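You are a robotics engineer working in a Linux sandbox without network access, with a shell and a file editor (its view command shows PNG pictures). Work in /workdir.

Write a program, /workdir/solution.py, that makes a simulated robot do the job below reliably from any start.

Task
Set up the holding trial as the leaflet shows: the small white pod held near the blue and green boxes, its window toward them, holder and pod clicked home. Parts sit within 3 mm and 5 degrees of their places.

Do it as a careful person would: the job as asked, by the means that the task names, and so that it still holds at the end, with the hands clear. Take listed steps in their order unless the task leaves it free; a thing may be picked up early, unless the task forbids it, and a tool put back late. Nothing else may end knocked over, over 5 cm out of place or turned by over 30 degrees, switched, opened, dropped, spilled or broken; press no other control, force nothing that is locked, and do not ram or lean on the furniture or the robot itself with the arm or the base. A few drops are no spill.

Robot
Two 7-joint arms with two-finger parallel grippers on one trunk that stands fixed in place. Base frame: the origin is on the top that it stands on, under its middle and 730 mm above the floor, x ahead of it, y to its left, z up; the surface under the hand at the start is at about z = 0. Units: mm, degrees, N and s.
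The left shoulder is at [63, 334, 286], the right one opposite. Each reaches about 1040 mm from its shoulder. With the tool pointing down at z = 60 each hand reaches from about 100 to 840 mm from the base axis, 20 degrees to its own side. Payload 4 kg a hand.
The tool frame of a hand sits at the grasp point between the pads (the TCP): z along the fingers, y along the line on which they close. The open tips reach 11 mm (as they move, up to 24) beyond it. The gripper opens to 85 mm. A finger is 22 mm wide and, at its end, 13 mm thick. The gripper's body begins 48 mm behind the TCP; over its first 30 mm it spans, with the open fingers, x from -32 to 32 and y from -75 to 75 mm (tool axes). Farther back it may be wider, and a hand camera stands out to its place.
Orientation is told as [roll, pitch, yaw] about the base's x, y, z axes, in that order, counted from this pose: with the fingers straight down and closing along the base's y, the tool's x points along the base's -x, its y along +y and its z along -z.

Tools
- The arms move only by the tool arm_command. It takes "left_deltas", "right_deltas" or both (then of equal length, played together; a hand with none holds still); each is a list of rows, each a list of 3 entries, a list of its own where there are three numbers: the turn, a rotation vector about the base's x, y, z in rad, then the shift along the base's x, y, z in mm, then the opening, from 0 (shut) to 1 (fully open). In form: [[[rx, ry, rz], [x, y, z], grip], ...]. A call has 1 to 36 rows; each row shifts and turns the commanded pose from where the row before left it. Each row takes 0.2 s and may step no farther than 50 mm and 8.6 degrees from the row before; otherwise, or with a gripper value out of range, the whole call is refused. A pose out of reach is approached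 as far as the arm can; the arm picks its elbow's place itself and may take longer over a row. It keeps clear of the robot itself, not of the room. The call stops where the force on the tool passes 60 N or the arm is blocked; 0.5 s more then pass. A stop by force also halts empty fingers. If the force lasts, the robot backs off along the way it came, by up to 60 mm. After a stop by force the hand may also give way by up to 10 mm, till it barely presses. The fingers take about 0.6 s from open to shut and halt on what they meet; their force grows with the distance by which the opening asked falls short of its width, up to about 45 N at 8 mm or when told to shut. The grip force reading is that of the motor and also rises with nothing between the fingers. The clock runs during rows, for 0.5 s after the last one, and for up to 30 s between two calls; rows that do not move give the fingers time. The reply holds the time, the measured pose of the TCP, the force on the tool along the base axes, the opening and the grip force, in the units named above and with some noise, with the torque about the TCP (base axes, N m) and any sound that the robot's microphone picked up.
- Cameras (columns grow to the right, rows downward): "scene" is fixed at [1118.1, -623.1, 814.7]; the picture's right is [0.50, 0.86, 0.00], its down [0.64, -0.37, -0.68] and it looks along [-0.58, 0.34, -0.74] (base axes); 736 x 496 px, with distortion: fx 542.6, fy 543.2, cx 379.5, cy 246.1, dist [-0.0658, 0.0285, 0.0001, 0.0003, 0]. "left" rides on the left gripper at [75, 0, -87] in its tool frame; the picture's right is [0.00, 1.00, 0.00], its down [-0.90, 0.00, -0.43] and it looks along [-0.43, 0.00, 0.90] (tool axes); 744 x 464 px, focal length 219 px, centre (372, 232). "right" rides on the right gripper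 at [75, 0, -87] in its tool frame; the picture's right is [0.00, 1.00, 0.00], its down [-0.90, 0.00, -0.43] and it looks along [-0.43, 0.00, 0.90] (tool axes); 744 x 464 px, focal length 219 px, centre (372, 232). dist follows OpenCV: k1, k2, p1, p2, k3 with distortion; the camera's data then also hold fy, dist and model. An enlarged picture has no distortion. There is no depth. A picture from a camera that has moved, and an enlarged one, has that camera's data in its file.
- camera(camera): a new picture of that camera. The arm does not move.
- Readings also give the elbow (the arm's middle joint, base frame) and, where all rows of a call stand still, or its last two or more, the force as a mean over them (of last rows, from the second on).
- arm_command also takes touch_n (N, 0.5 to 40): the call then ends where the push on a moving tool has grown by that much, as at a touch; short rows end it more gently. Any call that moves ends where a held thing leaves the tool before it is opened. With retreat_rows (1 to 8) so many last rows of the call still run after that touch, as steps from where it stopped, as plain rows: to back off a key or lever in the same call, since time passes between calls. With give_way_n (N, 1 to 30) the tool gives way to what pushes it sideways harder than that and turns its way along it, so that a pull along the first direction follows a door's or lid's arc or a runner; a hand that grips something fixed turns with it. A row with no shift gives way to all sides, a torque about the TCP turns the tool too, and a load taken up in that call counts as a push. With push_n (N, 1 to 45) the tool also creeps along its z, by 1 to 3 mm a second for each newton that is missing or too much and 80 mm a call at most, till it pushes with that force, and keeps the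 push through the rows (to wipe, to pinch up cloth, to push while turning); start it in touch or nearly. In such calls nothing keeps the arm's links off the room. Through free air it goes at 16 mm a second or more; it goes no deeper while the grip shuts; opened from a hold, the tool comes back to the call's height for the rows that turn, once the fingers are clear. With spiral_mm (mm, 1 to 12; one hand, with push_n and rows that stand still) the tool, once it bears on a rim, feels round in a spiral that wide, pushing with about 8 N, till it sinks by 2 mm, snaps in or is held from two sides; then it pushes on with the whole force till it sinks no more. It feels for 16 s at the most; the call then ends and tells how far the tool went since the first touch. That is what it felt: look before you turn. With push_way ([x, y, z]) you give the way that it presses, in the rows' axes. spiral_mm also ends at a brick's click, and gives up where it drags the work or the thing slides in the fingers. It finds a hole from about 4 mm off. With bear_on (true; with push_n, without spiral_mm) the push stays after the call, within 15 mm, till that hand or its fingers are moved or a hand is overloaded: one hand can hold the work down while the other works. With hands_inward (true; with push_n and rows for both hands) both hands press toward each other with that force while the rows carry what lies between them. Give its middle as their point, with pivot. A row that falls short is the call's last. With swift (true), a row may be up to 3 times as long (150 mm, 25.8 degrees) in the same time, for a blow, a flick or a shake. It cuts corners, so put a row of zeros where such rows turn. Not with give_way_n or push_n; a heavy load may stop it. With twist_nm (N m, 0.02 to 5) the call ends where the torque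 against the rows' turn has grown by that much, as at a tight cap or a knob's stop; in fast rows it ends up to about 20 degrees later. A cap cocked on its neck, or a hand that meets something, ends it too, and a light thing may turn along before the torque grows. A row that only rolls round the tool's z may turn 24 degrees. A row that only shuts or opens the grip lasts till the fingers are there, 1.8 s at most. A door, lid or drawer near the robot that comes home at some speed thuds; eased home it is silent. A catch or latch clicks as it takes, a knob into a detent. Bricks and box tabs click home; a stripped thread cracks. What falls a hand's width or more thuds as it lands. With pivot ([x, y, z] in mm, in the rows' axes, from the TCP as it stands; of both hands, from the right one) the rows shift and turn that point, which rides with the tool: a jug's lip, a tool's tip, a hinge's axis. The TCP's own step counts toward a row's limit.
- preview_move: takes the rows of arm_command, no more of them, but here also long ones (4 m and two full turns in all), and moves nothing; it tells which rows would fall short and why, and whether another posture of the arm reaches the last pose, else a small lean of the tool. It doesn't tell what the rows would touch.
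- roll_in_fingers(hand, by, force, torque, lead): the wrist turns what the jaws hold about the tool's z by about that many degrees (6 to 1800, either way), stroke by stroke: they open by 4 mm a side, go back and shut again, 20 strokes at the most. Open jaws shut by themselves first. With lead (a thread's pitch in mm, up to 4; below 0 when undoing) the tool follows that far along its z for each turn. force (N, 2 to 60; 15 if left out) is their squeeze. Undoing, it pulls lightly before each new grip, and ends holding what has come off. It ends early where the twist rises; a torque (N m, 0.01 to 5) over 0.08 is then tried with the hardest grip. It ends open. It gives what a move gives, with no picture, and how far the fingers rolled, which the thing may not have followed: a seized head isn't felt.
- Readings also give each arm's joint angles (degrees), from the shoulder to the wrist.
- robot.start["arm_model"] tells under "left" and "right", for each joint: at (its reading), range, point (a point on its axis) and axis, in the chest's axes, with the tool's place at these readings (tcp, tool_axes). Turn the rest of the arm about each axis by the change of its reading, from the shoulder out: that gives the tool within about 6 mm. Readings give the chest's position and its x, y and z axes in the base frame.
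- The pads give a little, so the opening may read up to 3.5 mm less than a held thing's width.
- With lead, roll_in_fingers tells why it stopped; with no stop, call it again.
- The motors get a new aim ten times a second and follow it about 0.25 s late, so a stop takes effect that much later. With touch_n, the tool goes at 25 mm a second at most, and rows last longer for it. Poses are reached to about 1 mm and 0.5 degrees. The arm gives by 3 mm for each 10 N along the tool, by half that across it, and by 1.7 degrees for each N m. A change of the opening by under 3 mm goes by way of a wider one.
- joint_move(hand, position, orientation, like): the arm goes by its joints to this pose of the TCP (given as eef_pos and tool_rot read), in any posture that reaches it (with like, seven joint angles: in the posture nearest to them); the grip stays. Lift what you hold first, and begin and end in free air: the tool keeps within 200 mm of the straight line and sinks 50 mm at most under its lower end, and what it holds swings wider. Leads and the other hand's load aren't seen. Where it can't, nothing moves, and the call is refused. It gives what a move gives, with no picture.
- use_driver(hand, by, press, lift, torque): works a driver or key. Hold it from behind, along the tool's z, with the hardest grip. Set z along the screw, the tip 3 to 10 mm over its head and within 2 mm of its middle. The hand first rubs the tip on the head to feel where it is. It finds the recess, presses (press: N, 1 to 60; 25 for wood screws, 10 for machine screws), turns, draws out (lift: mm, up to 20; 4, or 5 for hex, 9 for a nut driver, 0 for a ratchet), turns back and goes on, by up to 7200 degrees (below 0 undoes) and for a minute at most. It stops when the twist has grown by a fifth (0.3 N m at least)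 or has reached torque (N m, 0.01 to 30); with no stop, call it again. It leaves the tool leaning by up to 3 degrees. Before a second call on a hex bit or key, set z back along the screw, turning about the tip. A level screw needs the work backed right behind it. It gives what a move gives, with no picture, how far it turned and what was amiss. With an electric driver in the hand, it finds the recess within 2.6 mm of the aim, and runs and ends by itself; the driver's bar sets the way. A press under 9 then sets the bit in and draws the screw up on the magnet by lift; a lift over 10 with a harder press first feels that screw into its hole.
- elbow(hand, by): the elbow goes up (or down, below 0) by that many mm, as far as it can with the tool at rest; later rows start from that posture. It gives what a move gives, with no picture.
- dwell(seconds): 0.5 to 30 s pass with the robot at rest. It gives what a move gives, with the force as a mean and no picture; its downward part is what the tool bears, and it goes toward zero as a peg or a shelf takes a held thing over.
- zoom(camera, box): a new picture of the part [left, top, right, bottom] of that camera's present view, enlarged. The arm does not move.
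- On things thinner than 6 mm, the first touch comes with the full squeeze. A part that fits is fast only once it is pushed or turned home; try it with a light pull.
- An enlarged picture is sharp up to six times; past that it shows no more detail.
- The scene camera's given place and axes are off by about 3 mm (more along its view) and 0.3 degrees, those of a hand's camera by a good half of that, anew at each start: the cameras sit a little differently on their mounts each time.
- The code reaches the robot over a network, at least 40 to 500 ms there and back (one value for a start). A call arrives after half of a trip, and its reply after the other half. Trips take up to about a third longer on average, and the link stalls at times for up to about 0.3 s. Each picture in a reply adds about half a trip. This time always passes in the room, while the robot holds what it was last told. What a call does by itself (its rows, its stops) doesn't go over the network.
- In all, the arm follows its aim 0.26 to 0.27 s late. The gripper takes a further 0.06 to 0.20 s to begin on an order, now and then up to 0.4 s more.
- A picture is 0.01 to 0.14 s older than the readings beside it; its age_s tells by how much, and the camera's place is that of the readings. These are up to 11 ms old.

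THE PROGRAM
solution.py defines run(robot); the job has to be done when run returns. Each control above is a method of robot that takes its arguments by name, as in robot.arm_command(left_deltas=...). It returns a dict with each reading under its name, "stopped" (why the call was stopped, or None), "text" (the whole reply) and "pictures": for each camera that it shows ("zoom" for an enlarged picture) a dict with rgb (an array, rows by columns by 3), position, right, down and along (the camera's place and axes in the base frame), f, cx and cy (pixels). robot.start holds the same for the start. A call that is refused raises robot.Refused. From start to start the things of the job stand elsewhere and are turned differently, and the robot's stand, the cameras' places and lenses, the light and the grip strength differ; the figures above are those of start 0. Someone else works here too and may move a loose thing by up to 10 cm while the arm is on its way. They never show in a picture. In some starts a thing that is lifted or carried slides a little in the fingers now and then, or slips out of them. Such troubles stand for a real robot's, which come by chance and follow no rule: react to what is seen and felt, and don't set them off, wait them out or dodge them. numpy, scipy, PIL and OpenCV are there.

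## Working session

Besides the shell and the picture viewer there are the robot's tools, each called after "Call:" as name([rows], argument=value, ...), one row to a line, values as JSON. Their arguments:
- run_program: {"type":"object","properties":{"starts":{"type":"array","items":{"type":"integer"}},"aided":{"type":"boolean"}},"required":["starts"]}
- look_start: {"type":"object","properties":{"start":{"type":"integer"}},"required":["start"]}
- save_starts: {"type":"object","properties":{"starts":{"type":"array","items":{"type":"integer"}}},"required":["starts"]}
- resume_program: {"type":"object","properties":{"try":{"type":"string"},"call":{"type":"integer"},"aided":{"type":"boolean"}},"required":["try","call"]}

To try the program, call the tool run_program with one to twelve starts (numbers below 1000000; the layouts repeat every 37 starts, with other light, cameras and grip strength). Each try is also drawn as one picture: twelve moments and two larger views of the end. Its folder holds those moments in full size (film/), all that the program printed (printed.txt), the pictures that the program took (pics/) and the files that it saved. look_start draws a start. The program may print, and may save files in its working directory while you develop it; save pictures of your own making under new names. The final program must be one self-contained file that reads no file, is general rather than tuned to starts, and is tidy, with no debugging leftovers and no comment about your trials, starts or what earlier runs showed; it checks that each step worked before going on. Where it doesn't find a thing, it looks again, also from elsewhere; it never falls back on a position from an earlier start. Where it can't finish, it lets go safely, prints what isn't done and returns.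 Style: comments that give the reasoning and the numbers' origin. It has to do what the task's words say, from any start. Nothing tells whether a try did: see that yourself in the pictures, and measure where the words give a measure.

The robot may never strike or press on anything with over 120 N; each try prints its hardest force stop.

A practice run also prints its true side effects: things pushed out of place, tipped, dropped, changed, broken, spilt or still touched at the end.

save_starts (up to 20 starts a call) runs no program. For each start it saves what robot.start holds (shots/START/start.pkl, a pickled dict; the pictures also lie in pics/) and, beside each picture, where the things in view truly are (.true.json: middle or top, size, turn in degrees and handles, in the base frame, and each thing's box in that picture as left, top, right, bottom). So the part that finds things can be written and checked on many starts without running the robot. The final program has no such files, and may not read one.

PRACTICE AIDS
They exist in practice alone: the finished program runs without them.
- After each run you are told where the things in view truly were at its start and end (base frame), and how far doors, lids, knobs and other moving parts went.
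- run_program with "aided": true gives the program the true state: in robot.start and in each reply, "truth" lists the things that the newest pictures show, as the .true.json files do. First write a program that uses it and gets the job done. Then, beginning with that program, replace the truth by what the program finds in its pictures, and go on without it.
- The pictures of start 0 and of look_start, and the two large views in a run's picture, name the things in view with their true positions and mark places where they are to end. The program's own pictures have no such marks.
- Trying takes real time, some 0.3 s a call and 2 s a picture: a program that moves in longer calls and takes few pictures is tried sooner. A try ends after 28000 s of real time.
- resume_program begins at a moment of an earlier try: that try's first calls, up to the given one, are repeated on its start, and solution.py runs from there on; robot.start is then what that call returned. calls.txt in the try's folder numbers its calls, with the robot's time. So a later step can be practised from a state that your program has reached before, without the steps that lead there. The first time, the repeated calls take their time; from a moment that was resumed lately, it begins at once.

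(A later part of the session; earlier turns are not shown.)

View /workdir/v.png

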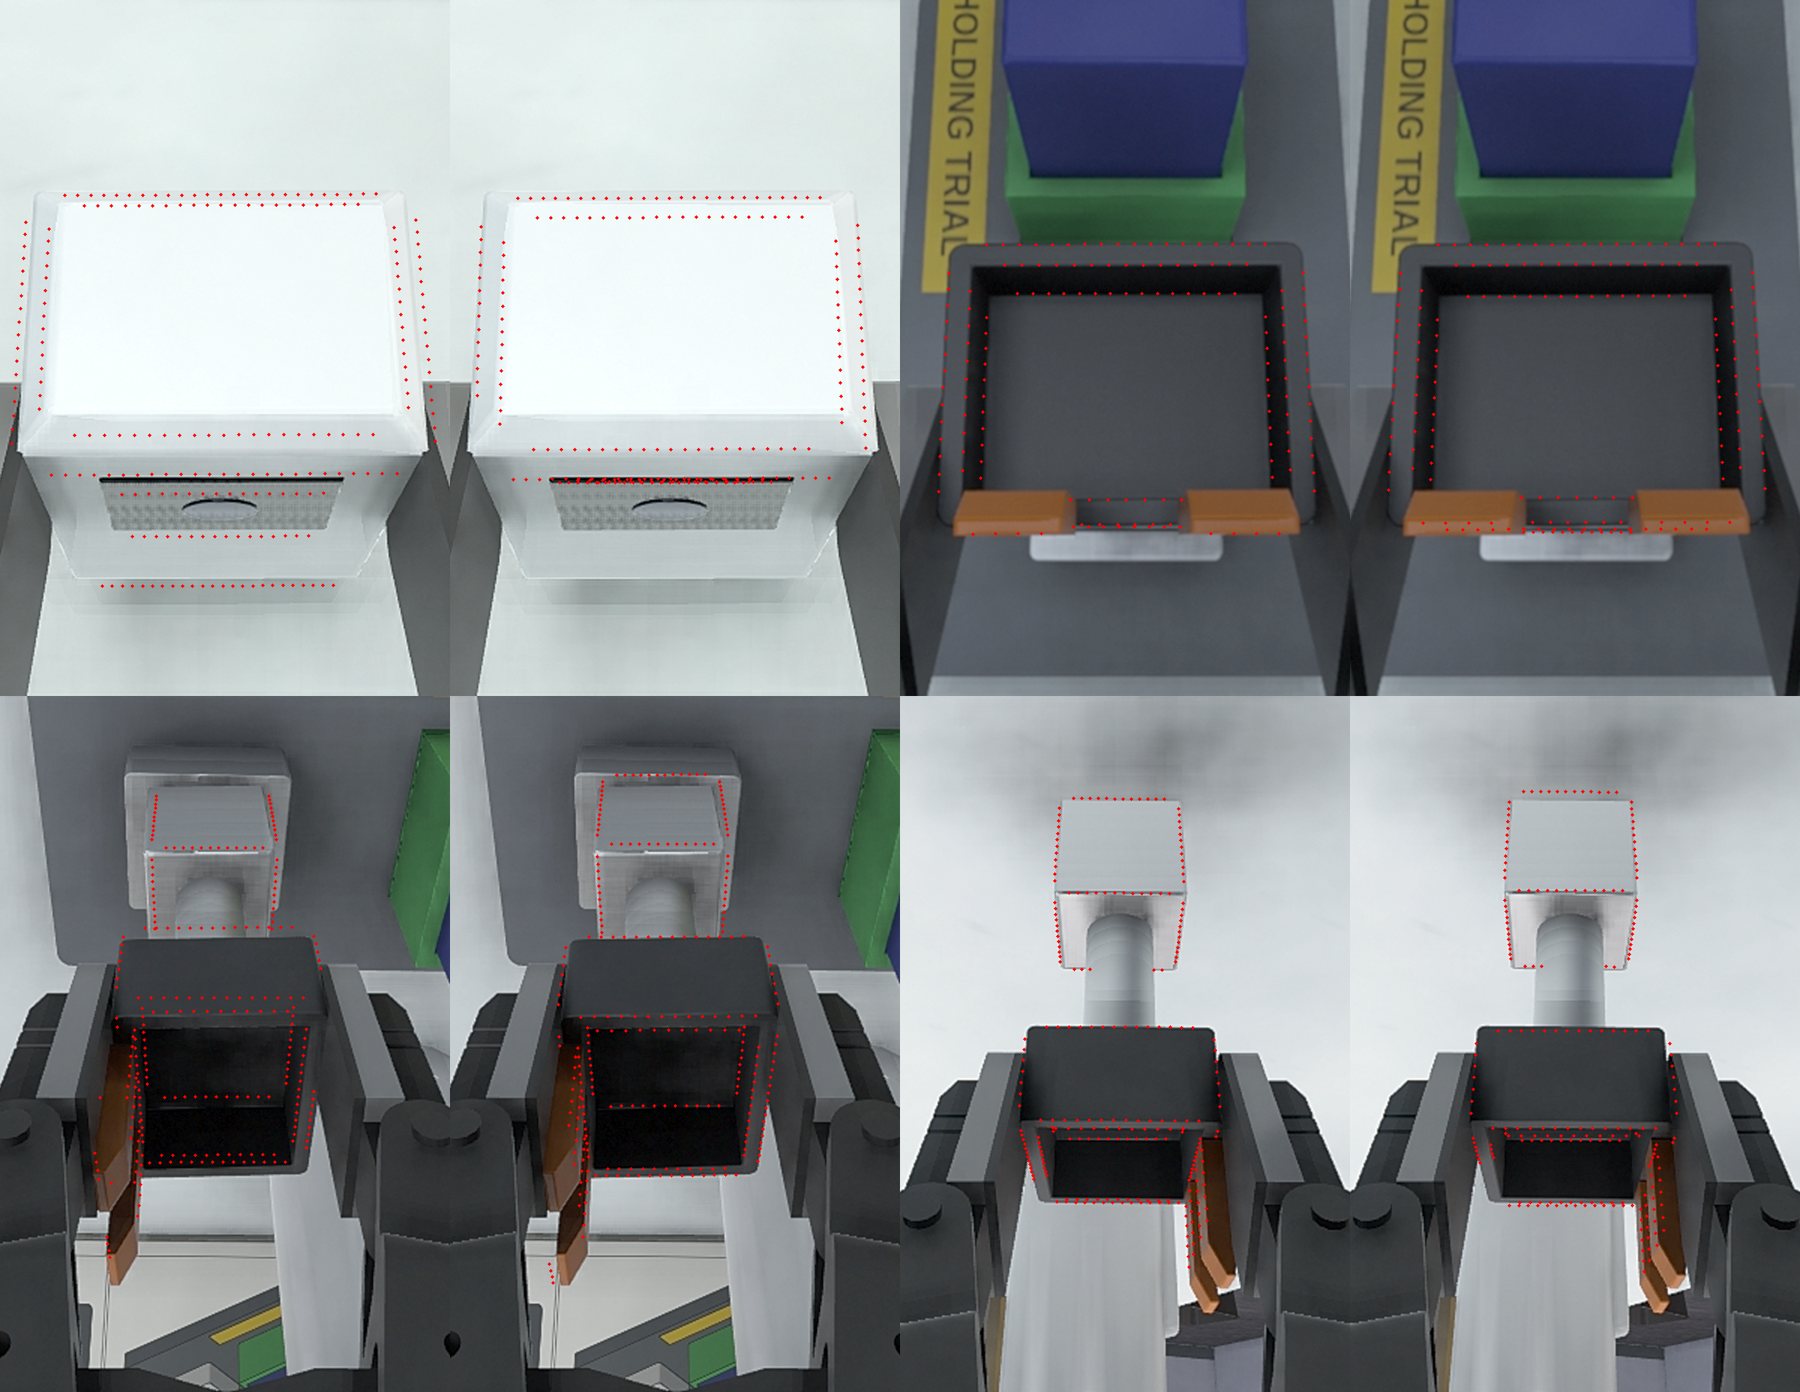

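```bash
cd /workdir && wc -l src/*.py && cat src/10_geometry.py src/20_shapes.py
```

```text
  159 src/10_geometry.py
  209 src/20_shapes.py
  365 src/30_vision.py
   63 src/40_kinematics.py
  257 src/50_planning.py
  138 src/60_arm.py
  422 src/70_job.py
 1613 total
"""Set up the holding trial as its leaflet shows.

The green box goes into the plate's pocket, the blue box into the green one's, the holder
into the plate's socket and the pod into the holder's cup. All four end up turned like the
plate, so that the pod's window faces the boxes.

The right arm does the work. Things are found by fitting their known edges and colours to
pictures. Each part is looked at before it is gripped, in the hand and after it is let go;
a part that lies, or is out of easy reach, is first set down upright on a free spot.

Units are mm, degrees, N and s. A pose is a 4 x 4 matrix in the base frame.
"""
import contextlib
import functools
import itertools
import re

import cv2
import numpy as np
from scipy import ndimage
from scipy.spatial.transform import Rotation

X, Y, Z = np.eye(3)


class Setback(Exception):
    """A step did not work out; the caller looks again and tries anew."""


# ---------------------------------------------------------------------------- geometry

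def unit(v):
    return v / (np.linalg.norm(v, axis=-1, keepdims=True) + 1e-12)


def turn(axis, degrees):
    """Rotation matrix, or a stack of them for several angles."""
    return Rotation.from_rotvec(np.multiply.outer(np.radians(degrees), axis)).as_matrix()


def frame(rotation=np.eye(3), place=(0, 0, 0)):
    """Pose, or a stack of poses, from rotations and places."""
    rotation, place = np.asarray(rotation, float), np.asarray(place, float)
    pose = np.zeros(np.broadcast_shapes(rotation.shape[:-2], place.shape[:-1]) + (4, 4))
    pose[..., :3, :3], pose[..., :3, 3], pose[..., 3, 3] = rotation, place, 1
    return pose


def inverse(pose):
    return np.linalg.inv(pose)


def moved(pose, shift):
    """The pose shifted along the base's axes."""
    return frame(place=shift) @ pose


def apply(pose, points):
    points = np.asarray(points, float)
    if points.ndim == 1:
        return pose[..., :3, :3] @ points + pose[..., :3, 3]
    return points @ np.swapaxes(pose[..., :3, :3], -1, -2) + pose[..., None, :3, 3]


def twisted(vector, about=(0, 0, 0)):
    """The small motion (rotation vector in rad, then shift) about a point, as a pose."""
    rotation = Rotation.from_rotvec(vector[..., :3]).as_matrix()
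    return frame(rotation, vector[..., 3:] + about - rotation @ np.asarray(about, float))


def turn_between(start, end):
    """Rotation vector (rad, base axes) that turns one pose into the other."""
    change = end[..., :3, :3] @ np.swapaxes(start[..., :3, :3], -1, -2)
    return Rotation.from_matrix(change).as_rotvec()


def angle_between(start, end):
    return np.degrees(np.linalg.norm(turn_between(start, end), axis=-1))


def line(start, end, step):
    """Poses after start up to end, at most step mm and 7 degrees apart."""
    change = np.r_[turn_between(start, end), end[:3, 3] - start[:3, 3]]
    count = int(np.ceil(max(np.linalg.norm(change[3:]) / step, angle_between(start, end) / 7, 1)))
    return twisted(np.outer(np.arange(1, count + 1) / count, change), start[:3, 3]) @ start


def box(x, y, z):
    """A box as its lowest and highest corner; a single number is a half width."""
    return np.array([(-s, s) if np.isscalar(s) else sorted(s) for s in (x, y, z)], float).T


def corners(solid):
    return np.array(list(itertools.product(*solid.T)))


def hull(boxes):
    """The one box round several, as a set of boxes."""
    return np.array([[boxes[:, 0].min(0), boxes[:, 1].max(0)]])


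def lowest(poses, boxes):
    """The height of the boxes' lowest corner at each pose."""
    up, middle, half = poses[..., 2, :3], boxes.mean(1), (boxes[:, 1] - boxes[:, 0]) / 2
    return (up @ middle.T - abs(up) @ half.T).min(-1) + poses[..., 2, 3]


def widened(boxes, margin):
    return boxes + [[-margin], [margin]]


def pierced(points, eye, boxes):
    """Whether the sight line from each point to the eye passes through one of the boxes."""
    points = np.asarray(points, np.float32)
    way = (eye - points).astype(np.float32)
    way[np.abs(way) < 1e-6] = 1e-6
    hit = np.zeros(points.shape[:-1], bool)
    for low, high in np.asarray(boxes, np.float32):
        a, b = (low - points) / way, (high - points) / way
        near, far = np.minimum(a, b), np.maximum(a, b)
        enter = np.maximum(np.maximum(near[..., 0], near[..., 1]), near[..., 2])
        leave = np.minimum(np.minimum(far[..., 0], far[..., 1]), far[..., 2])
        hit |= (leave > enter) & (leave > 0) & (enter < 1)
    return hit


def hidden(points, eyes, solids):
    """The same for solids, each given as its pose and its boxes."""
    points, eyes = np.broadcast_arrays(points, eyes)
    hit = np.zeros(points.shape[:-1], bool)
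    for pose, boxes in solids:
        ends, starts = ((v[~hit] - pose[:3, 3]) @ pose[:3, :3] for v in (points, eyes))
        behind = pierced(ends, starts, hull(boxes))
        behind[behind] = pierced(ends[behind], starts[behind], boxes)
        hit[~hit] = behind
    return hit


def gap(poses, boxes, other_pose, other_boxes):
    """Least gap between two sets of boxes, for each pose of the first; below 0 if they overlap.

    By the separating axis theorem: it is the widest gap along the 15 axes of a pair.
    """
    own = (inverse(other_pose) @ poses).astype(np.float32)
    sides = np.swapaxes(own[:, :3, :3], 1, 2)
    fixed = np.broadcast_to(np.eye(3, dtype=np.float32), sides.shape)
    crossed = np.cross(sides[:, :, None], fixed[:, None]).reshape(-1, 9, 3)
    crossed[np.linalg.norm(crossed, axis=2) < 1e-3] = Z
    axes = np.concatenate([sides, fixed, unit(crossed)], axis=1)

    def spans(directions, solids):
        low, high = solids.astype(np.float32).transpose(1, 2, 0)
        return directions @ (high + low) / 2, abs(directions) @ (high - low) / 2

    middle, half = spans(axes @ own[:, :3, :3], boxes)
    other_middle, other_half = spans(axes, other_boxes)
    middle = middle + axes @ own[:, :3, 3:]
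    apart = abs(middle[..., None] - other_middle[:, :, None]) - half[..., None]
    return (apart - other_half[:, :, None]).max(1).min((1, 2))
# ------------------------------------------------------------------------------ shapes
# Sizes are measured from enlarged pictures. Each part's frame has its origin in the middle
# of its underside, z up, and x toward the socket's end of the plate when it is in place.

ROUNDING = 0.3  # Edges are rounded by about 1 mm, so they show 0.3 mm inside the sharp box.


def outline(solid, axis, side, skip=0.0):
    """The four edges of one face of a box, each shortened by skip at both ends."""
    a, b = [k for k in range(3) if k != axis]
    edges = []
    for along, across in ((a, b), (b, a)):
        for end in (0, 1):
            edge = solid.copy()
            edge[:, axis], edge[:, across] = solid[side, axis], solid[end, across]
            edge[:, along] += (skip, -skip)
            edges.append(edge)
    return edges


def posts(solid):
    """The four upright edges of a box."""
    return list(corners(solid).reshape(4, 2, 3))


def cage(solid, inset=ROUNDING):
    """All twelve edges of a box."""
    solid = widened(solid, -inset)
    return outline(solid, 2, 0) + outline(solid, 2, 1) + posts(solid)


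def hollowed(solid, hole):
    """The floor and the four walls that a hole from above leaves of a box."""
    pieces = []
    for axis, side in ((2, 0), (0, 0), (0, 1), (1, 0), (1, 1)):
        piece = solid.copy()
        piece[1 - side, axis] = hole[side, axis]
        pieces.append(piece)
    return pieces


def speckles(solid, colour):
    """Four spots of a colour on each face of a box."""
    middle, half = solid.mean(0), (solid[1] - solid[0]) / 2
    return [(middle + half * np.roll((side, a, b), axis), colour)
            for axis in range(3) for side in (-1, 1) for a in (-0.6, 0.6) for b in (-0.6, 0.6)]


def along_edges(edges, spacing):
    """Points on the edges, clear of the corners, and the edges' directions there."""
    points, ways = [], []
    for start, end in np.array(edges, float):
        count = max(1, round(np.linalg.norm(end - start) / spacing))
        shares = 0.08 + 0.84 * (np.arange(count) + 0.5) / count
        points += [start + (end - start) * share for share in shares]
        ways += [unit(end - start)] * count
    return np.array(points), np.array(ways)


UPRIGHT = [np.eye(3)]
LYING = [turn(axis, angle) for axis in (X, Y) for angle in (90, -90)]
ANY_FACE = UPRIGHT + LYING + [turn(X, 180)]
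HALF_TURNS = [np.eye(3), turn(Z, 180), turn(X, 180), turn(Y, 180)]


class Shape:
    """What a thing looks like, and the room it takes.

    boxes: its solid. edges: the lines it shows. spots: points with their colour.
    key: the colour that gives it away and the point where that is. rests: how it can lie.
    alike: turns about its middle after which it looks similar. same: those that change nothing.
    grips: the axes along which the fingers may close, each with the box that they then hold.
    """

    def __init__(self, name, boxes, edges, spots, key, rests=UPRIGHT, alike=UPRIGHT,
                 same=UPRIGHT, grips=()):
        self.name, self.boxes, self.rests, self.grips = name, np.array(boxes), rests, grips
        self.key_colour, self.key_point = key[0], np.array(key[1], float)
        self.bounds = hull(self.boxes)[0]
        self.middle = self.bounds.mean(0)
        self.radius = np.linalg.norm(self.bounds[1] - self.middle)
        self.alike, self.same = (np.array([frame(r, self.middle - r @ self.middle) for r in turns])
                                 for turns in (alike, same))
        self.sparse = along_edges(edges, self.radius / 5)
        self.spacing = min(self.radius / 25, 6)
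        self.dense = along_edges(edges, self.spacing)
        self.spots = np.array([point for point, _ in spots], float)
        self.spot_colours = np.array([colour for _, colour in spots])

    def resting(self, rotations, floor=0.0):
        """Poses with these rotations, the middle over the origin, the lowest corner on a floor."""
        places = -rotations @ self.middle
        places[..., 2] = floor - lowest(frame(rotations), self.boxes)
        return frame(rotations, places)

    def error(self, pose, goal):
        """Distance and angle from a pose to the nearest one that counts as the goal."""
        distance = np.linalg.norm(apply(pose, self.middle) - apply(goal, self.middle))
        return distance, angle_between(pose, goal @ self.same).min()


def plate_shape():
    slab, pocket = box(115, 60, (0, 15.5)), box((-78.6, 6.6), 28.6, (9, 15.5))
    collar, socket = box((44, 88), 22, (15.5, 34)), box((50.5, 81.5), 15.5, (16, 34))
    label = box((-80, 20), (-54, -38), (15.5, 15.5))
    rim = widened(collar, -ROUNDING)
    edges = (outline(slab, 2, 1, skip=8) + outline(pocket, 2, 1) + outline(rim, 2, 1, skip=2)
             + outline(socket, 2, 1) + outline(label, 2, 1))
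    spots = [((x, y, 16), "yellow") for x in (-76, -55, -30, -5, 16) for y in (-52, -40)]
    spots += [((x, y, 16), "dark") for x in (-100, 30, 102) for y in (-45, 0, 45)]
    return Shape("plate", hollowed(slab, pocket) + hollowed(collar, socket), edges, spots,
                 key=("yellow", (-30, -46, 16)))


def green_shape():
    body, pocket = box(42, 28, (0, 42)), box((-13.6, 37.6), 22.6, (34, 42))
    # It is too long to grip end to end, but the pocket's thick wall can be pinched that way.
    wall, solid_end = box((-42, -13.6), 22.6, (34, 42)), box((-42, -13.6), 28, (0, 42))
    return Shape("green box", hollowed(body, pocket), cage(body) + cage(pocket, 0),
                 speckles(body, "green"), key=("green", (0, 0, 21)), rests=ANY_FACE,
                 alike=HALF_TURNS, grips=[(0, wall), (1, body), (2, solid_end)])


def blue_shape():
    body = box(25, 22, (0, 62))
    return Shape("blue box", [body], cage(body), speckles(body, "blue"),
                 key=("blue", (0, 0, 31)), rests=UPRIGHT + LYING[::2], same=HALF_TURNS,
                 grips=[(0, body), (1, body), (2, body)])


def holder_shape():
    foot, stem = box(15, 15, (0, 32)), box(6.5, 6.5, (32, 71))
    cup, well = box(17.5, 22.5, (71, 90)), box(14.4, 19.4, (76, 90))
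    tabs = [box((14.4, 18.4), (6 * side, 16 * side), (90, 113)) for side in (1, -1)]
    edges = cage(foot) + cage(cup) + outline(well, 2, 1) + outline(well, 2, 0)
    spots = speckles(cup, "black")
    for tab in tabs:
        shank = tab - [[0, 0, 0], [0, 0, 6]]  # The last 6 mm taper to an edge at the back.
        edges += posts(shank) + outline(tab, 0, 1)[1:2]
        spots += speckles(shank, "orange")[:8]
    return Shape("holder", [foot, stem] + hollowed(cup, well) + tabs, edges, spots,
                 key=("orange", (16, 0, 101)), rests=UPRIGHT + LYING, alike=HALF_TURNS[:2],
                 grips=[(0, cup), (1, cup)])


def pod_shape():
    body, top = box(14, 19, (0, 57)), box(11.3, 16.3, (57, 60))
    window = box((-14, -14), 12, (31.5, 50))
    spots = [(point, "white") for point, _ in speckles(body, "white")
             if point[0] > -14 or point[2] < 28]
    for y, z in itertools.product((-8, 8), (35, 41, 47)):
        # Where the window would be if the pod were turned, it is white.
        spots += [((-14, y, z), "black"), ((14, y, z), "white"), ((14, y, 60 - z), "white")]
    spots += [((x, y, 60), "white") for x in (-7, 7) for y in (-10, 10)]
    # Only its lower edges are rounded.
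    edges = (outline(widened(body, -ROUNDING), 2, 0) + posts(body) + outline(body, 2, 1)
             + outline(top, 2, 1) + outline(window, 0, 0))
    return Shape("pod", [body, top], edges, spots, key=("pale corner", (0, 0, 30)),
                 rests=ANY_FACE, alike=HALF_TURNS, grips=[(0, body), (1, body)])


def leaflet_shape():
    """A board that leans back at 60 degrees; x runs along its foot and y up its face."""
    board, top_view = box(210, (3, 303), (-4, 0)), box((58, 196), (31, 103), (0, 0))
    rules = [((-202, y, 0), (202, y, 0)) for y in (142, 274)]
    rules += [((x, low, 0), (x, high, 0)) for x, low, high in
              ((-100, 9, 274), (52, 9, 142), (0, 142, 274), (100, 142, 274))]
    drawn = {"green": [(-62, 205), (-38, 208), (-46, 48), (89, 67), (-15, 260)],
             "blue": [(114, 67), (-34, 78), (42, 217), (83, 260)],
             "dark": [(68, 67), (142, 85), (185, 42), (-172, 186), (-72, 36)],
             "white": [(-175, 105), (-70, 115), (125, 19), (120, 290), (-165, 228), (20, 25)]}
    spots = [((x, y, 0), colour) for colour, places in drawn.items() for x, y in places]
    prop = [box(190, (50, 190), (-85, -4)), box(190, (80, 130), (-135, -4))]
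    return Shape("leaflet", [board] + prop, outline(board, 2, 1) + outline(top_view, 2, 1) + rules,
                 spots, key=("green", (-50, 205, 0)), rests=[turn(X, 60)])


PLATE, LEAFLET = plate_shape(), leaflet_shape()
GREEN, BLUE, HOLDER, POD = green_shape(), blue_shape(), holder_shape(), pod_shape()

# The leaflet's steps in their order: what each part goes into, and its origin's place there.
SEATS = {GREEN: (PLATE, (-36, 0, 9)), BLUE: (GREEN, (12, 0, 34)),
         HOLDER: (PLATE, (66, 0, 16)), POD: (HOLDER, (0, 0, 75.7))}
DEPTHS = {GREEN: 6.5, BLUE: 8, HOLDER: 18, POD: 14.3}  # From each seat's rim to its floor.
PARTS = list(SEATS)
CLICKING = (HOLDER, POD)

WIDEST = 85.0


def finger_reach(width):
    """How far the tips stand beyond the TCP; the fingers swing forward as they shut."""
    return 24 - 13 * (width / WIDEST) ** 3


def gripper_boxes(width):
    """The gripper in its tool frame, measured from pictures of it. The pads come first."""
    half, tip = width / 2, finger_reach(width)
    fingers = [(11, half, half + 13, tip - 38, tip),  # pad
               (15, half, half + 33, tip - 60, tip - 38),  # knuckle
               (18, np.clip(half - 1, 0, 28), half + 10, -80, tip - 52),  # inner link
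               (14, 55, 75, -105, -37)]  # outer link
    boxes = [box(x, (side * y0, side * y1), (z0, z1))
             for x, y0, y1, z0, z1 in fingers for side in (1, -1)]
    return np.array(boxes + [box(22, 42, (-105, -56)),  # palm
                             box(46, 46, (-310, -105)),  # body and wrist
                             box((-53, -30), 18, (-122, -84)),  # box opposite the camera
                             box((40, 83), 46, (-166, -137)),  # bracket over the camera
                             box((40, 99), 17, (-124, -85))])  # camera
```

```bash
cd /workdir && cat src/30_vision.py
```

```text
# ------------------------------------------------------------------------------ vision

FAINT = 0.06  # Contrast (log of brightness, over three channels) of an edge that half counts.
RANDOM = np.random.default_rng(0)

# Leeways: how far a pose is likely off, in degrees about and then mm along the thing's axes.
LOOSE = (10, 10, 10, 10, 10, 10)
SNUG = (0.6, 0.6, 1, 1, 1, 0.4)


def camera_pose(picture):
    """A camera's frame has x to the picture's right, y down it and z along the view."""
    axes = np.array([picture["right"], picture["down"], picture["along"]], float).T
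    return frame(Rotation.from_matrix(axes).as_matrix(), picture["position"])


def white_of(rgb):
    """The table's colour: the bright end of the pixels that are close to grey."""
    pixels = rgb.reshape(-1, 3).astype(float)
    pixels = pixels[pixels.max(1) < 1.45 * pixels.min(1)]
    light = pixels.sum(1)
    return np.median(pixels[light >= np.percentile(light, 75)], axis=0)


def ramp(value, low, high):
    return np.clip((value - low) / (high - low), 0, 1)


class View:
    """A picture with its camera's pose. blinds: (pose, boxes) of the robot's parts in view."""

    def __init__(self, picture, camera, white, blinds=()):
        self.camera, self.white, self.blinds = camera, white, list(blinds)
        self.f, self.centre = picture["f"], np.array([picture["cx"], picture["cy"]])
        self.rgb = np.ascontiguousarray(picture["rgb"])
        self.size = np.array(self.rgb.shape[1::-1])
        # In the logarithm a step counts by its ratio, in shade as in light.
        self.log = cv2.GaussianBlur(np.log(self.rgb.astype(np.float32) + 15), (0, 0), 0.7)
        self.maps = {}

    @property
    def eye(self):
        return self.camera[:3, 3]

    def local(self, points):
        return (points - self.eye) @ self.camera[:3, :3]

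    def project(self, points):
        local = self.local(points)
        return local[..., :2] / np.maximum(local[..., 2:], 1e-3) * self.f + self.centre

    def scale(self, points):
        """Pixels to a millimetre at these points."""
        return self.f / np.maximum(self.local(points)[..., 2], 30)

    def sees(self, points, others):
        """Whether the points are in the picture and not behind the robot or the other things."""
        pixels = self.project(points)
        seen = ((pixels > 2) & (pixels < self.size - 2)).all(-1)
        # Right beside another thing, an edge can't be told from that thing's own.
        others = [(pose, widened(boxes, 2.5)) for pose, boxes in others]
        seen[seen] = ~hidden(points[seen], self.eye, self.blinds + others)
        return seen

    def sees_on(self, shape, poses, points, others):
        """The same for points of a thing at each of its poses, where it may hide them itself."""
        eyes = apply(inverse(poses), self.eye)[..., None, :]
        points = np.broadcast_to(points, poses.shape[:-2] + points.shape)
        core = widened(shape.boxes, -1.5 * ROUNDING)  # Or the boxes would hide their own edges.
        return self.sees(apply(poses, points), others) & ~pierced(points, eyes, core)

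    def sees_edges(self, shape, poses, points, ways, others):
        """The same for points on edges. One within 20 degrees of the sight line is a mere dot."""
        sight = unit(apply(inverse(poses), self.eye)[..., None, :] - points)
        return self.sees_on(shape, poses, points, others) & (abs((sight * ways).sum(-1)) < 0.94)

    def lookup(self, image, points, shifts=np.zeros((1, 3))):
        """The map's values at the points (all but the last axis), for each shift of them."""
        local = self.local(points).astype(np.float32)
        shifts = (shifts @ self.camera[:3, :3]).astype(np.float32)
        x, y, z = (local[..., k, None] + shifts[:, k] for k in range(3))
        z = np.float32(self.f) / np.maximum(z, 1)
        u = np.clip(x * z + np.float32(self.centre[0]), 0, self.size[0] - 1).astype(np.int32)
        v = np.clip(y * z + np.float32(self.centre[1]), 0, self.size[1] - 1).astype(np.int32)
        return image.ravel().take(v * np.int32(self.size[0]) + u)

    def directions(self, blur):
        """Edges as complex numbers: size up to 1 by contrast, angle twice that of their normal.

        Doubling the angle makes an edge the same whichever of its sides is the brighter.
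        """
        step = max(0, round(2 * np.log2(blur / 0.7)))
        if step not in self.maps:
            blur = 0.7 * 2 ** (step / 2)
            smooth = cv2.GaussianBlur(self.log, (0, 0), blur * 0.7)
            dv, du = np.gradient(smooth * np.float32(2.5 * blur), axis=(0, 1))
            slope = du + 1j * dv
            field = (slope ** 2).sum(2) / ((abs(slope) ** 2).sum(2) + FAINT ** 2)
            self.maps[step] = field.astype(np.complex64)
        return self.maps[step]

    def colour(self, name):
        """How well each pixel shows the colour (0 to 1), with the table's colour as white."""
        if name not in self.maps:
            smooth = cv2.GaussianBlur(self.rgb.astype(np.float32), (0, 0), 0.8)
            r, g, b = np.moveaxis(smooth / self.white + 0.04, 2, 0)
            light = (r + g + b) / 3
            tint = np.maximum(np.maximum(r, g), b) / np.minimum(np.minimum(r, g), b)
            grey = ramp(tint, 1.6, 1.3)
            rules = {"green": lambda: ramp(g / np.maximum(r, b), 1.15, 1.35),
                     "blue": lambda: ramp(b / np.maximum(r, g), 1.25, 1.5),
                     "orange": lambda: ramp(r / np.maximum(g, b), 1.25, 1.55),
                     "yellow": lambda: ramp(np.minimum(r, g) / b, 1.3, 1.7) * ramp(r / g, 1.7, 1.4),
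                     "black": lambda: ramp(light, 0.55, 0.35),
                     "dark": lambda: ramp(light, 0.8, 0.62) * grey,
                     "white": lambda: ramp(light, 0.4, 0.58) * grey,
                     "pale corner": self.pale_corners}
            self.maps[name] = rules[name]().astype(np.float32)
        return self.maps[name]

    def pale_corners(self):
        """Marks a white thing on the white table: light, with edges of several directions."""
        span = 14 * self.scale(self.eye * (1, 1, 0) + self.camera[:3, 2] * (1, 1, 0))
        field = self.directions(1.0)
        strength = ndimage.gaussian_filter(abs(field), span)
        one_way = abs(ndimage.gaussian_filter(field, span))
        white = ndimage.gaussian_filter(self.colour("white"), span)
        return ramp(strength - one_way, 0.03, 0.4) * ramp(white, 0.45, 0.75)

    def normals(self, points, ways):
        """Unit normals in the picture of edges through these points."""
        along = unit(self.project(points + 0.1 * ways) - self.project(points))
        return along[..., ::-1] * (-1, 1)

    def nearest_edges(self, points, ways, reach):
        """Seeks an edge across each given one, within reach (mm).

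        Returns how far off it lies (mm), the way (base axes) in which the point must move
        to get there, and a weight by the contrast found.
        """
        pixels, normal = self.project(points), self.normals(points, ways)
        scale = self.scale(points)
        span = max(2, int(np.ceil(reach * np.median(scale))))
        steps = np.arange(-span - 2, span + 3)
        profile = 0
        for aside in (-1.5, 0, 1.5):
            line = pixels + aside * normal[:, ::-1] * (-1, 1) - 0.5
            at = (line[:, None] + normal[:, None] * steps[:, None]).astype(np.float32)
            profile += cv2.remap(self.log, at, None, cv2.INTER_LINEAR,
                                 borderMode=cv2.BORDER_REPLICATE) / 3
        slope = np.linalg.norm(profile[:, 2:] - profile[:, :-2], axis=2)
        before, here, after = slope[:, :-2], slope[:, 1:-1], slope[:, 2:]
        steps = steps[2:-2]
        # A faint edge close by beats a strong one at the end of the reach.
        worth = here / (here + 2 * FAINT) * np.exp(-(steps / span) ** 2)
        worth *= (here >= before) & (here >= after)
        pick = np.arange(len(points)), worth.argmax(1)
        bend = np.minimum(before[pick] - 2 * here[pick] + after[pick], -1e-6)
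        offset = steps[pick[1]] + np.clip((before[pick] - after[pick]) / (2 * bend), -0.5, 0.5)
        weight = (worth[pick] > 0) * here[pick] ** 2 / (here[pick] ** 2 + FAINT ** 2)
        depthward = -(normal * (pixels - self.centre)).sum(1) / self.f
        return offset / scale, np.c_[normal, depthward] @ self.camera[:3, :3].T, weight


def tally(shape, poses, views, others, blur, shifts=np.zeros((1, 3)), dense=False):
    """Counts what the views show of the thing at each pose and each shift of it.

    Returns how many edge points are there within about blur (mm), how many should be,
    and the same two counts for the spots' colours.
    """
    points, ways = shape.dense if dense else shape.sparse
    edges, colours = np.zeros((2, len(poses), len(shifts)))
    edges_due, colours_due = np.zeros((2, len(poses), 1))
    placed, spots = apply(poses, points), apply(poses, shape.spots)
    placed_ways = ways @ np.swapaxes(poses[:, :3, :3], 1, 2)
    for view in views:
        seen = view.sees_edges(shape, poses, points, ways, others)
        if not seen.any():
            continue
        field = view.directions(blur * np.median(view.scale(placed[seen])))
        normal = view.normals(placed[seen], placed_ways[seen]) @ (1, -1j)
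        found = view.lookup(field, placed[seen], shifts)
        found = (found * (normal[:, None] ** 2).astype(np.complex64)).real
        ends = np.cumsum(seen.sum(1))
        sums = np.vstack([np.zeros(len(shifts)), np.cumsum(np.maximum(found, -0.2), axis=0)])
        edges += sums[ends] - sums[ends - seen.sum(1)]
        edges_due += seen.sum(1, keepdims=True)
        seen = view.sees_on(shape, poses, shape.spots, others)
        colours_due += seen.sum(1, keepdims=True)
        for name in set(shape.spot_colours):
            own = shape.spot_colours == name
            found = view.lookup(view.colour(name), spots[:, own], shifts)
            colours += (found * seen[:, own, None]).sum(1)
    return edges, edges_due, colours, colours_due


def match(counts, points):
    """The share of the edges times the share of the colours that are there, from 0 to 1."""
    edges, edges_due, colours, colours_due = counts
    # The added terms hold down a pose at which next to nothing could be seen.
    return edges / (edges_due + 0.06 * len(points)) * (colours + 0.25) / (colours_due + 0.5)


def rate(shape, poses, views, others, blur, shifts):
    return match(tally(shape, poses, views, others, blur, shifts), shape.sparse[0])


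class Fit:
    """A pose of a thing, and how well the views bear it out.

    match says whether the thing is there. evidence chooses between poses that look alike:
    each mm of edge counts for the pose if it is there and against it if not, a spot as 10 mm.
    """

    def __init__(self, shape, pose, views, others):
        counts = [count.item() for count in tally(shape, pose[None], views, others, 0.4, dense=True)]
        edges, edges_due, colours, colours_due = counts
        self.pose, self.match = pose, match(counts, shape.dense[0])
        self.in_view = edges_due / len(shape.dense[0])
        self.evidence = (edges - 0.3 * edges_due) * shape.spacing + (colours - 0.8 * colours_due) * 10


def refine(shape, pose, views, others, reaches, leeway, mount=False):
    """Fits the pose to the nearest edges by least squares, with a reach that narrows.

    With mount, the camera's place on the hand is fitted too; the views are corrected and
    the correction is returned with the pose.
    """
    start, change = pose, np.zeros(12)
    spread = np.r_[np.radians(leeway[:3]), leeway[3:], np.radians([0.2] * 3), [1.5] * 3]
    cameras, free = [view.camera for view in views], 12 if mount else 6
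    for reach in reaches:
        slopes, offsets, weights = [], [], []
        for view in views:
            seen = view.sees_edges(shape, pose, *shape.dense, others)
            if seen.sum() < 5:
                continue
            own, ways = shape.dense[0][seen], shape.dense[1][seen]
            points = apply(pose, own)
            offset, way, weight = view.nearest_edges(points, ways @ pose[:3, :3].T, reach)
            by_thing, by_camera = way @ pose[:3, :3], -way @ view.camera[:3, :3]
            slopes.append(np.c_[np.cross(own - shape.middle, by_thing), by_thing,
                                np.cross(view.local(points), by_camera), by_camera])
            offsets.append(offset)
            # An edge is good to about 0.3 mm and half a pixel, and five neighbours err alike.
            weights.append(weight / (0.3 ** 2 + (0.5 / view.scale(points)) ** 2) / 5)
        if not slopes:
            break
        slope, offset, weight = (np.concatenate(v) for v in (slopes, offsets, weights))
        slope, prior, step = slope[:, :free], 1 / spread[:free] ** 2, np.zeros(free)
        for _ in range(4):
            trusted = slope.T * weight / (1 + ((offset - slope @ step) / (0.35 * reach)) ** 2)
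            step = np.linalg.solve(trusted @ slope + np.diag(prior),
                                   trusted @ offset - prior * change[:free])
        change[:free] += step
        pose = start @ twisted(change[:6], shape.middle)
        for view, camera in zip(views, cameras):
            view.camera = camera @ twisted(change[6:])
    return (pose, twisted(change[6:])) if mount else pose


def flat_grid(half_width, pitch):
    line = np.arange(-half_width, half_width + pitch / 2, pitch)
    return np.array([(x, y, 0) for x in line for y in line])


def sightings(shape, views, others, places, floors, count):
    """Those of the places (on the table) over which the views agree on the key colour."""
    heights = apply(shape.resting(np.array(shape.rests)), shape.key_point)[:, 2]
    # The blur, 6 mm, covers the cameras' errors and peaks in the middle of a patch.
    images = [cv2.GaussianBlur(view.colour(shape.key_colour), (0, 0), 6 * view.f / view.eye[2])
              for view in views]
    best = np.zeros(len(places))
    for height in np.unique(np.round(np.add.outer(heights, floors), -1)):
        points, total, votes = places + height * Z, 0, 0
        for view, image in zip(views, images):
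            seen = view.sees(points, others)
            total += seen * np.log(view.lookup(image, points)[:, 0] + 0.01)
            votes += seen
        agreed = np.exp(total / np.maximum(votes, 1)) * np.minimum(votes / 2, 1) ** 2
        best = np.maximum(best, agreed)
    found = []
    while len(found) < count and best.max() > 0.03:
        near = np.linalg.norm(places - places[best.argmax()], axis=1) < 0.8 * min(shape.radius, 50)
        found.append(np.average(places[near], axis=0, weights=best[near] ** 2))
        best[near] = 0
    return found


def bare_table(views, others, places):
    """Those of the places that are white table for 70 mm all round."""
    points, white, votes = places[:, None] + flat_grid(70, 35), 0, 0
    for view in views:
        seen = view.sees(points, others)
        white += seen * view.lookup(view.colour("white"), points)[..., 0]
        votes += seen
    return places[(white > 0.7 * votes).all(1)]


def search(shape, views, others, keys, floors=(0,), guesses=(), askew=False):
    """Fits of the thing with its key point over one of the keys, the best first.

    Every way to rest (with askew, any turn at all) is tried in a grid of places. The best
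    few and the guesses are tipped at random, since a thing may lean, and fitted to the edges.
    """
    pitch = 4 if shape.radius < 200 else 7
    headings = np.linspace(0, 360, int(6.3 * shape.radius / (2.2 * pitch)), endpoint=False)
    rotations = np.array([turn(Z, headings) @ rest for rest in shape.rests]).reshape(-1, 3, 3)
    if askew:
        rotations = Rotation.random(1500, RANDOM).as_matrix()
    grid, rough = flat_grid(5 * pitch, pitch), []
    for key, floor in itertools.product(keys, floors):
        poses = shape.resting(rotations, floor)
        poses = moved(poses, (key - apply(poses, shape.key_point)) * (1, 1, 0))
        for batch in np.array_split(poses, len(poses) // 200 + 1):
            scores = rate(shape, batch, views, others, 0.55 * pitch, grid)
            rough += zip(scores.max(1), moved(batch, grid[scores.argmax(1)]))
    chosen = []
    for _, pose in sorted(rough, key=lambda entry: -entry[0]):
        if len(chosen) == 4 + len(keys):
            break
        fresh = all(np.hypot(*shape.error(pose, other @ alike)) > 22
                    for other in chosen for alike in shape.alike)
        if fresh and fits_in(shape, pose, others, 8):
            chosen.append(pose)
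    leeway = {LEAFLET: (1, 1, 1, 10, 10, 10), PLATE: (0.3, 0.3, 10, 10, 10, 1)}.get(shape, LOOSE)
    fits = []
    for pose in chosen + list(guesses):
        if shape in PARTS:
            pose = jiggle(shape, pose, views, others, (8, 8, 5, 3, 3, 4))
        pose = refine(shape, pose, views, others, np.array([1.2, 0.8, 0.5]) * pitch, leeway)
        fits += variants(shape, pose, views, others, leeway)
    return sorted(fits, key=lambda fit: -fit.evidence)


def variants(shape, pose, views, others, leeway):
    """Fits close to the pose and to those that look like it, the best first."""
    poses = [refine(shape, variant, views, others, (3, 2, 1.2, 0.8), leeway)
             for variant in pose @ shape.alike]
    fits = [Fit(shape, pose, views, others) for pose in poses if fits_in(shape, pose, others, 6)]
    return sorted(fits, key=lambda fit: -fit.evidence)


def fits_in(shape, pose, others, slack):
    """Whether the thing, give or take slack mm, is neither in the table nor in another thing."""
    return lowest(pose, shape.boxes) > -slack and all(
        gap(pose[None], shape.boxes, *solid)[0] > -slack for solid in others)


def jiggle(shape, pose, views, others, spread, axes=np.eye(3)):
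    """The best of random poses round this one, in rounds that narrow.

    spread: degrees about, then mm along the given axes.
    """
    spread = np.r_[np.radians(spread[:3]), spread[3:]]
    for narrow, blur in ((1, 2.0), (0.6, 1.6), (0.35, 1.1)):
        changes = RANDOM.normal(size=(150, 6)) * spread * narrow
        changes[0] = 0
        changes = np.c_[changes[:, :3] @ axes.T, changes[:, 3:] @ axes.T]
        poses = twisted(changes, apply(pose, shape.middle)) @ pose
        shifts = np.vstack([np.zeros(3), RANDOM.normal(size=(24, 3)) * spread[3:] * narrow]) @ axes.T
        scores = rate(shape, poses, views, others, blur, shifts)
        best, shift = np.unravel_index(scores.argmax(), scores.shape)
        pose = moved(poses[best], shifts[shift])
    return pose
```

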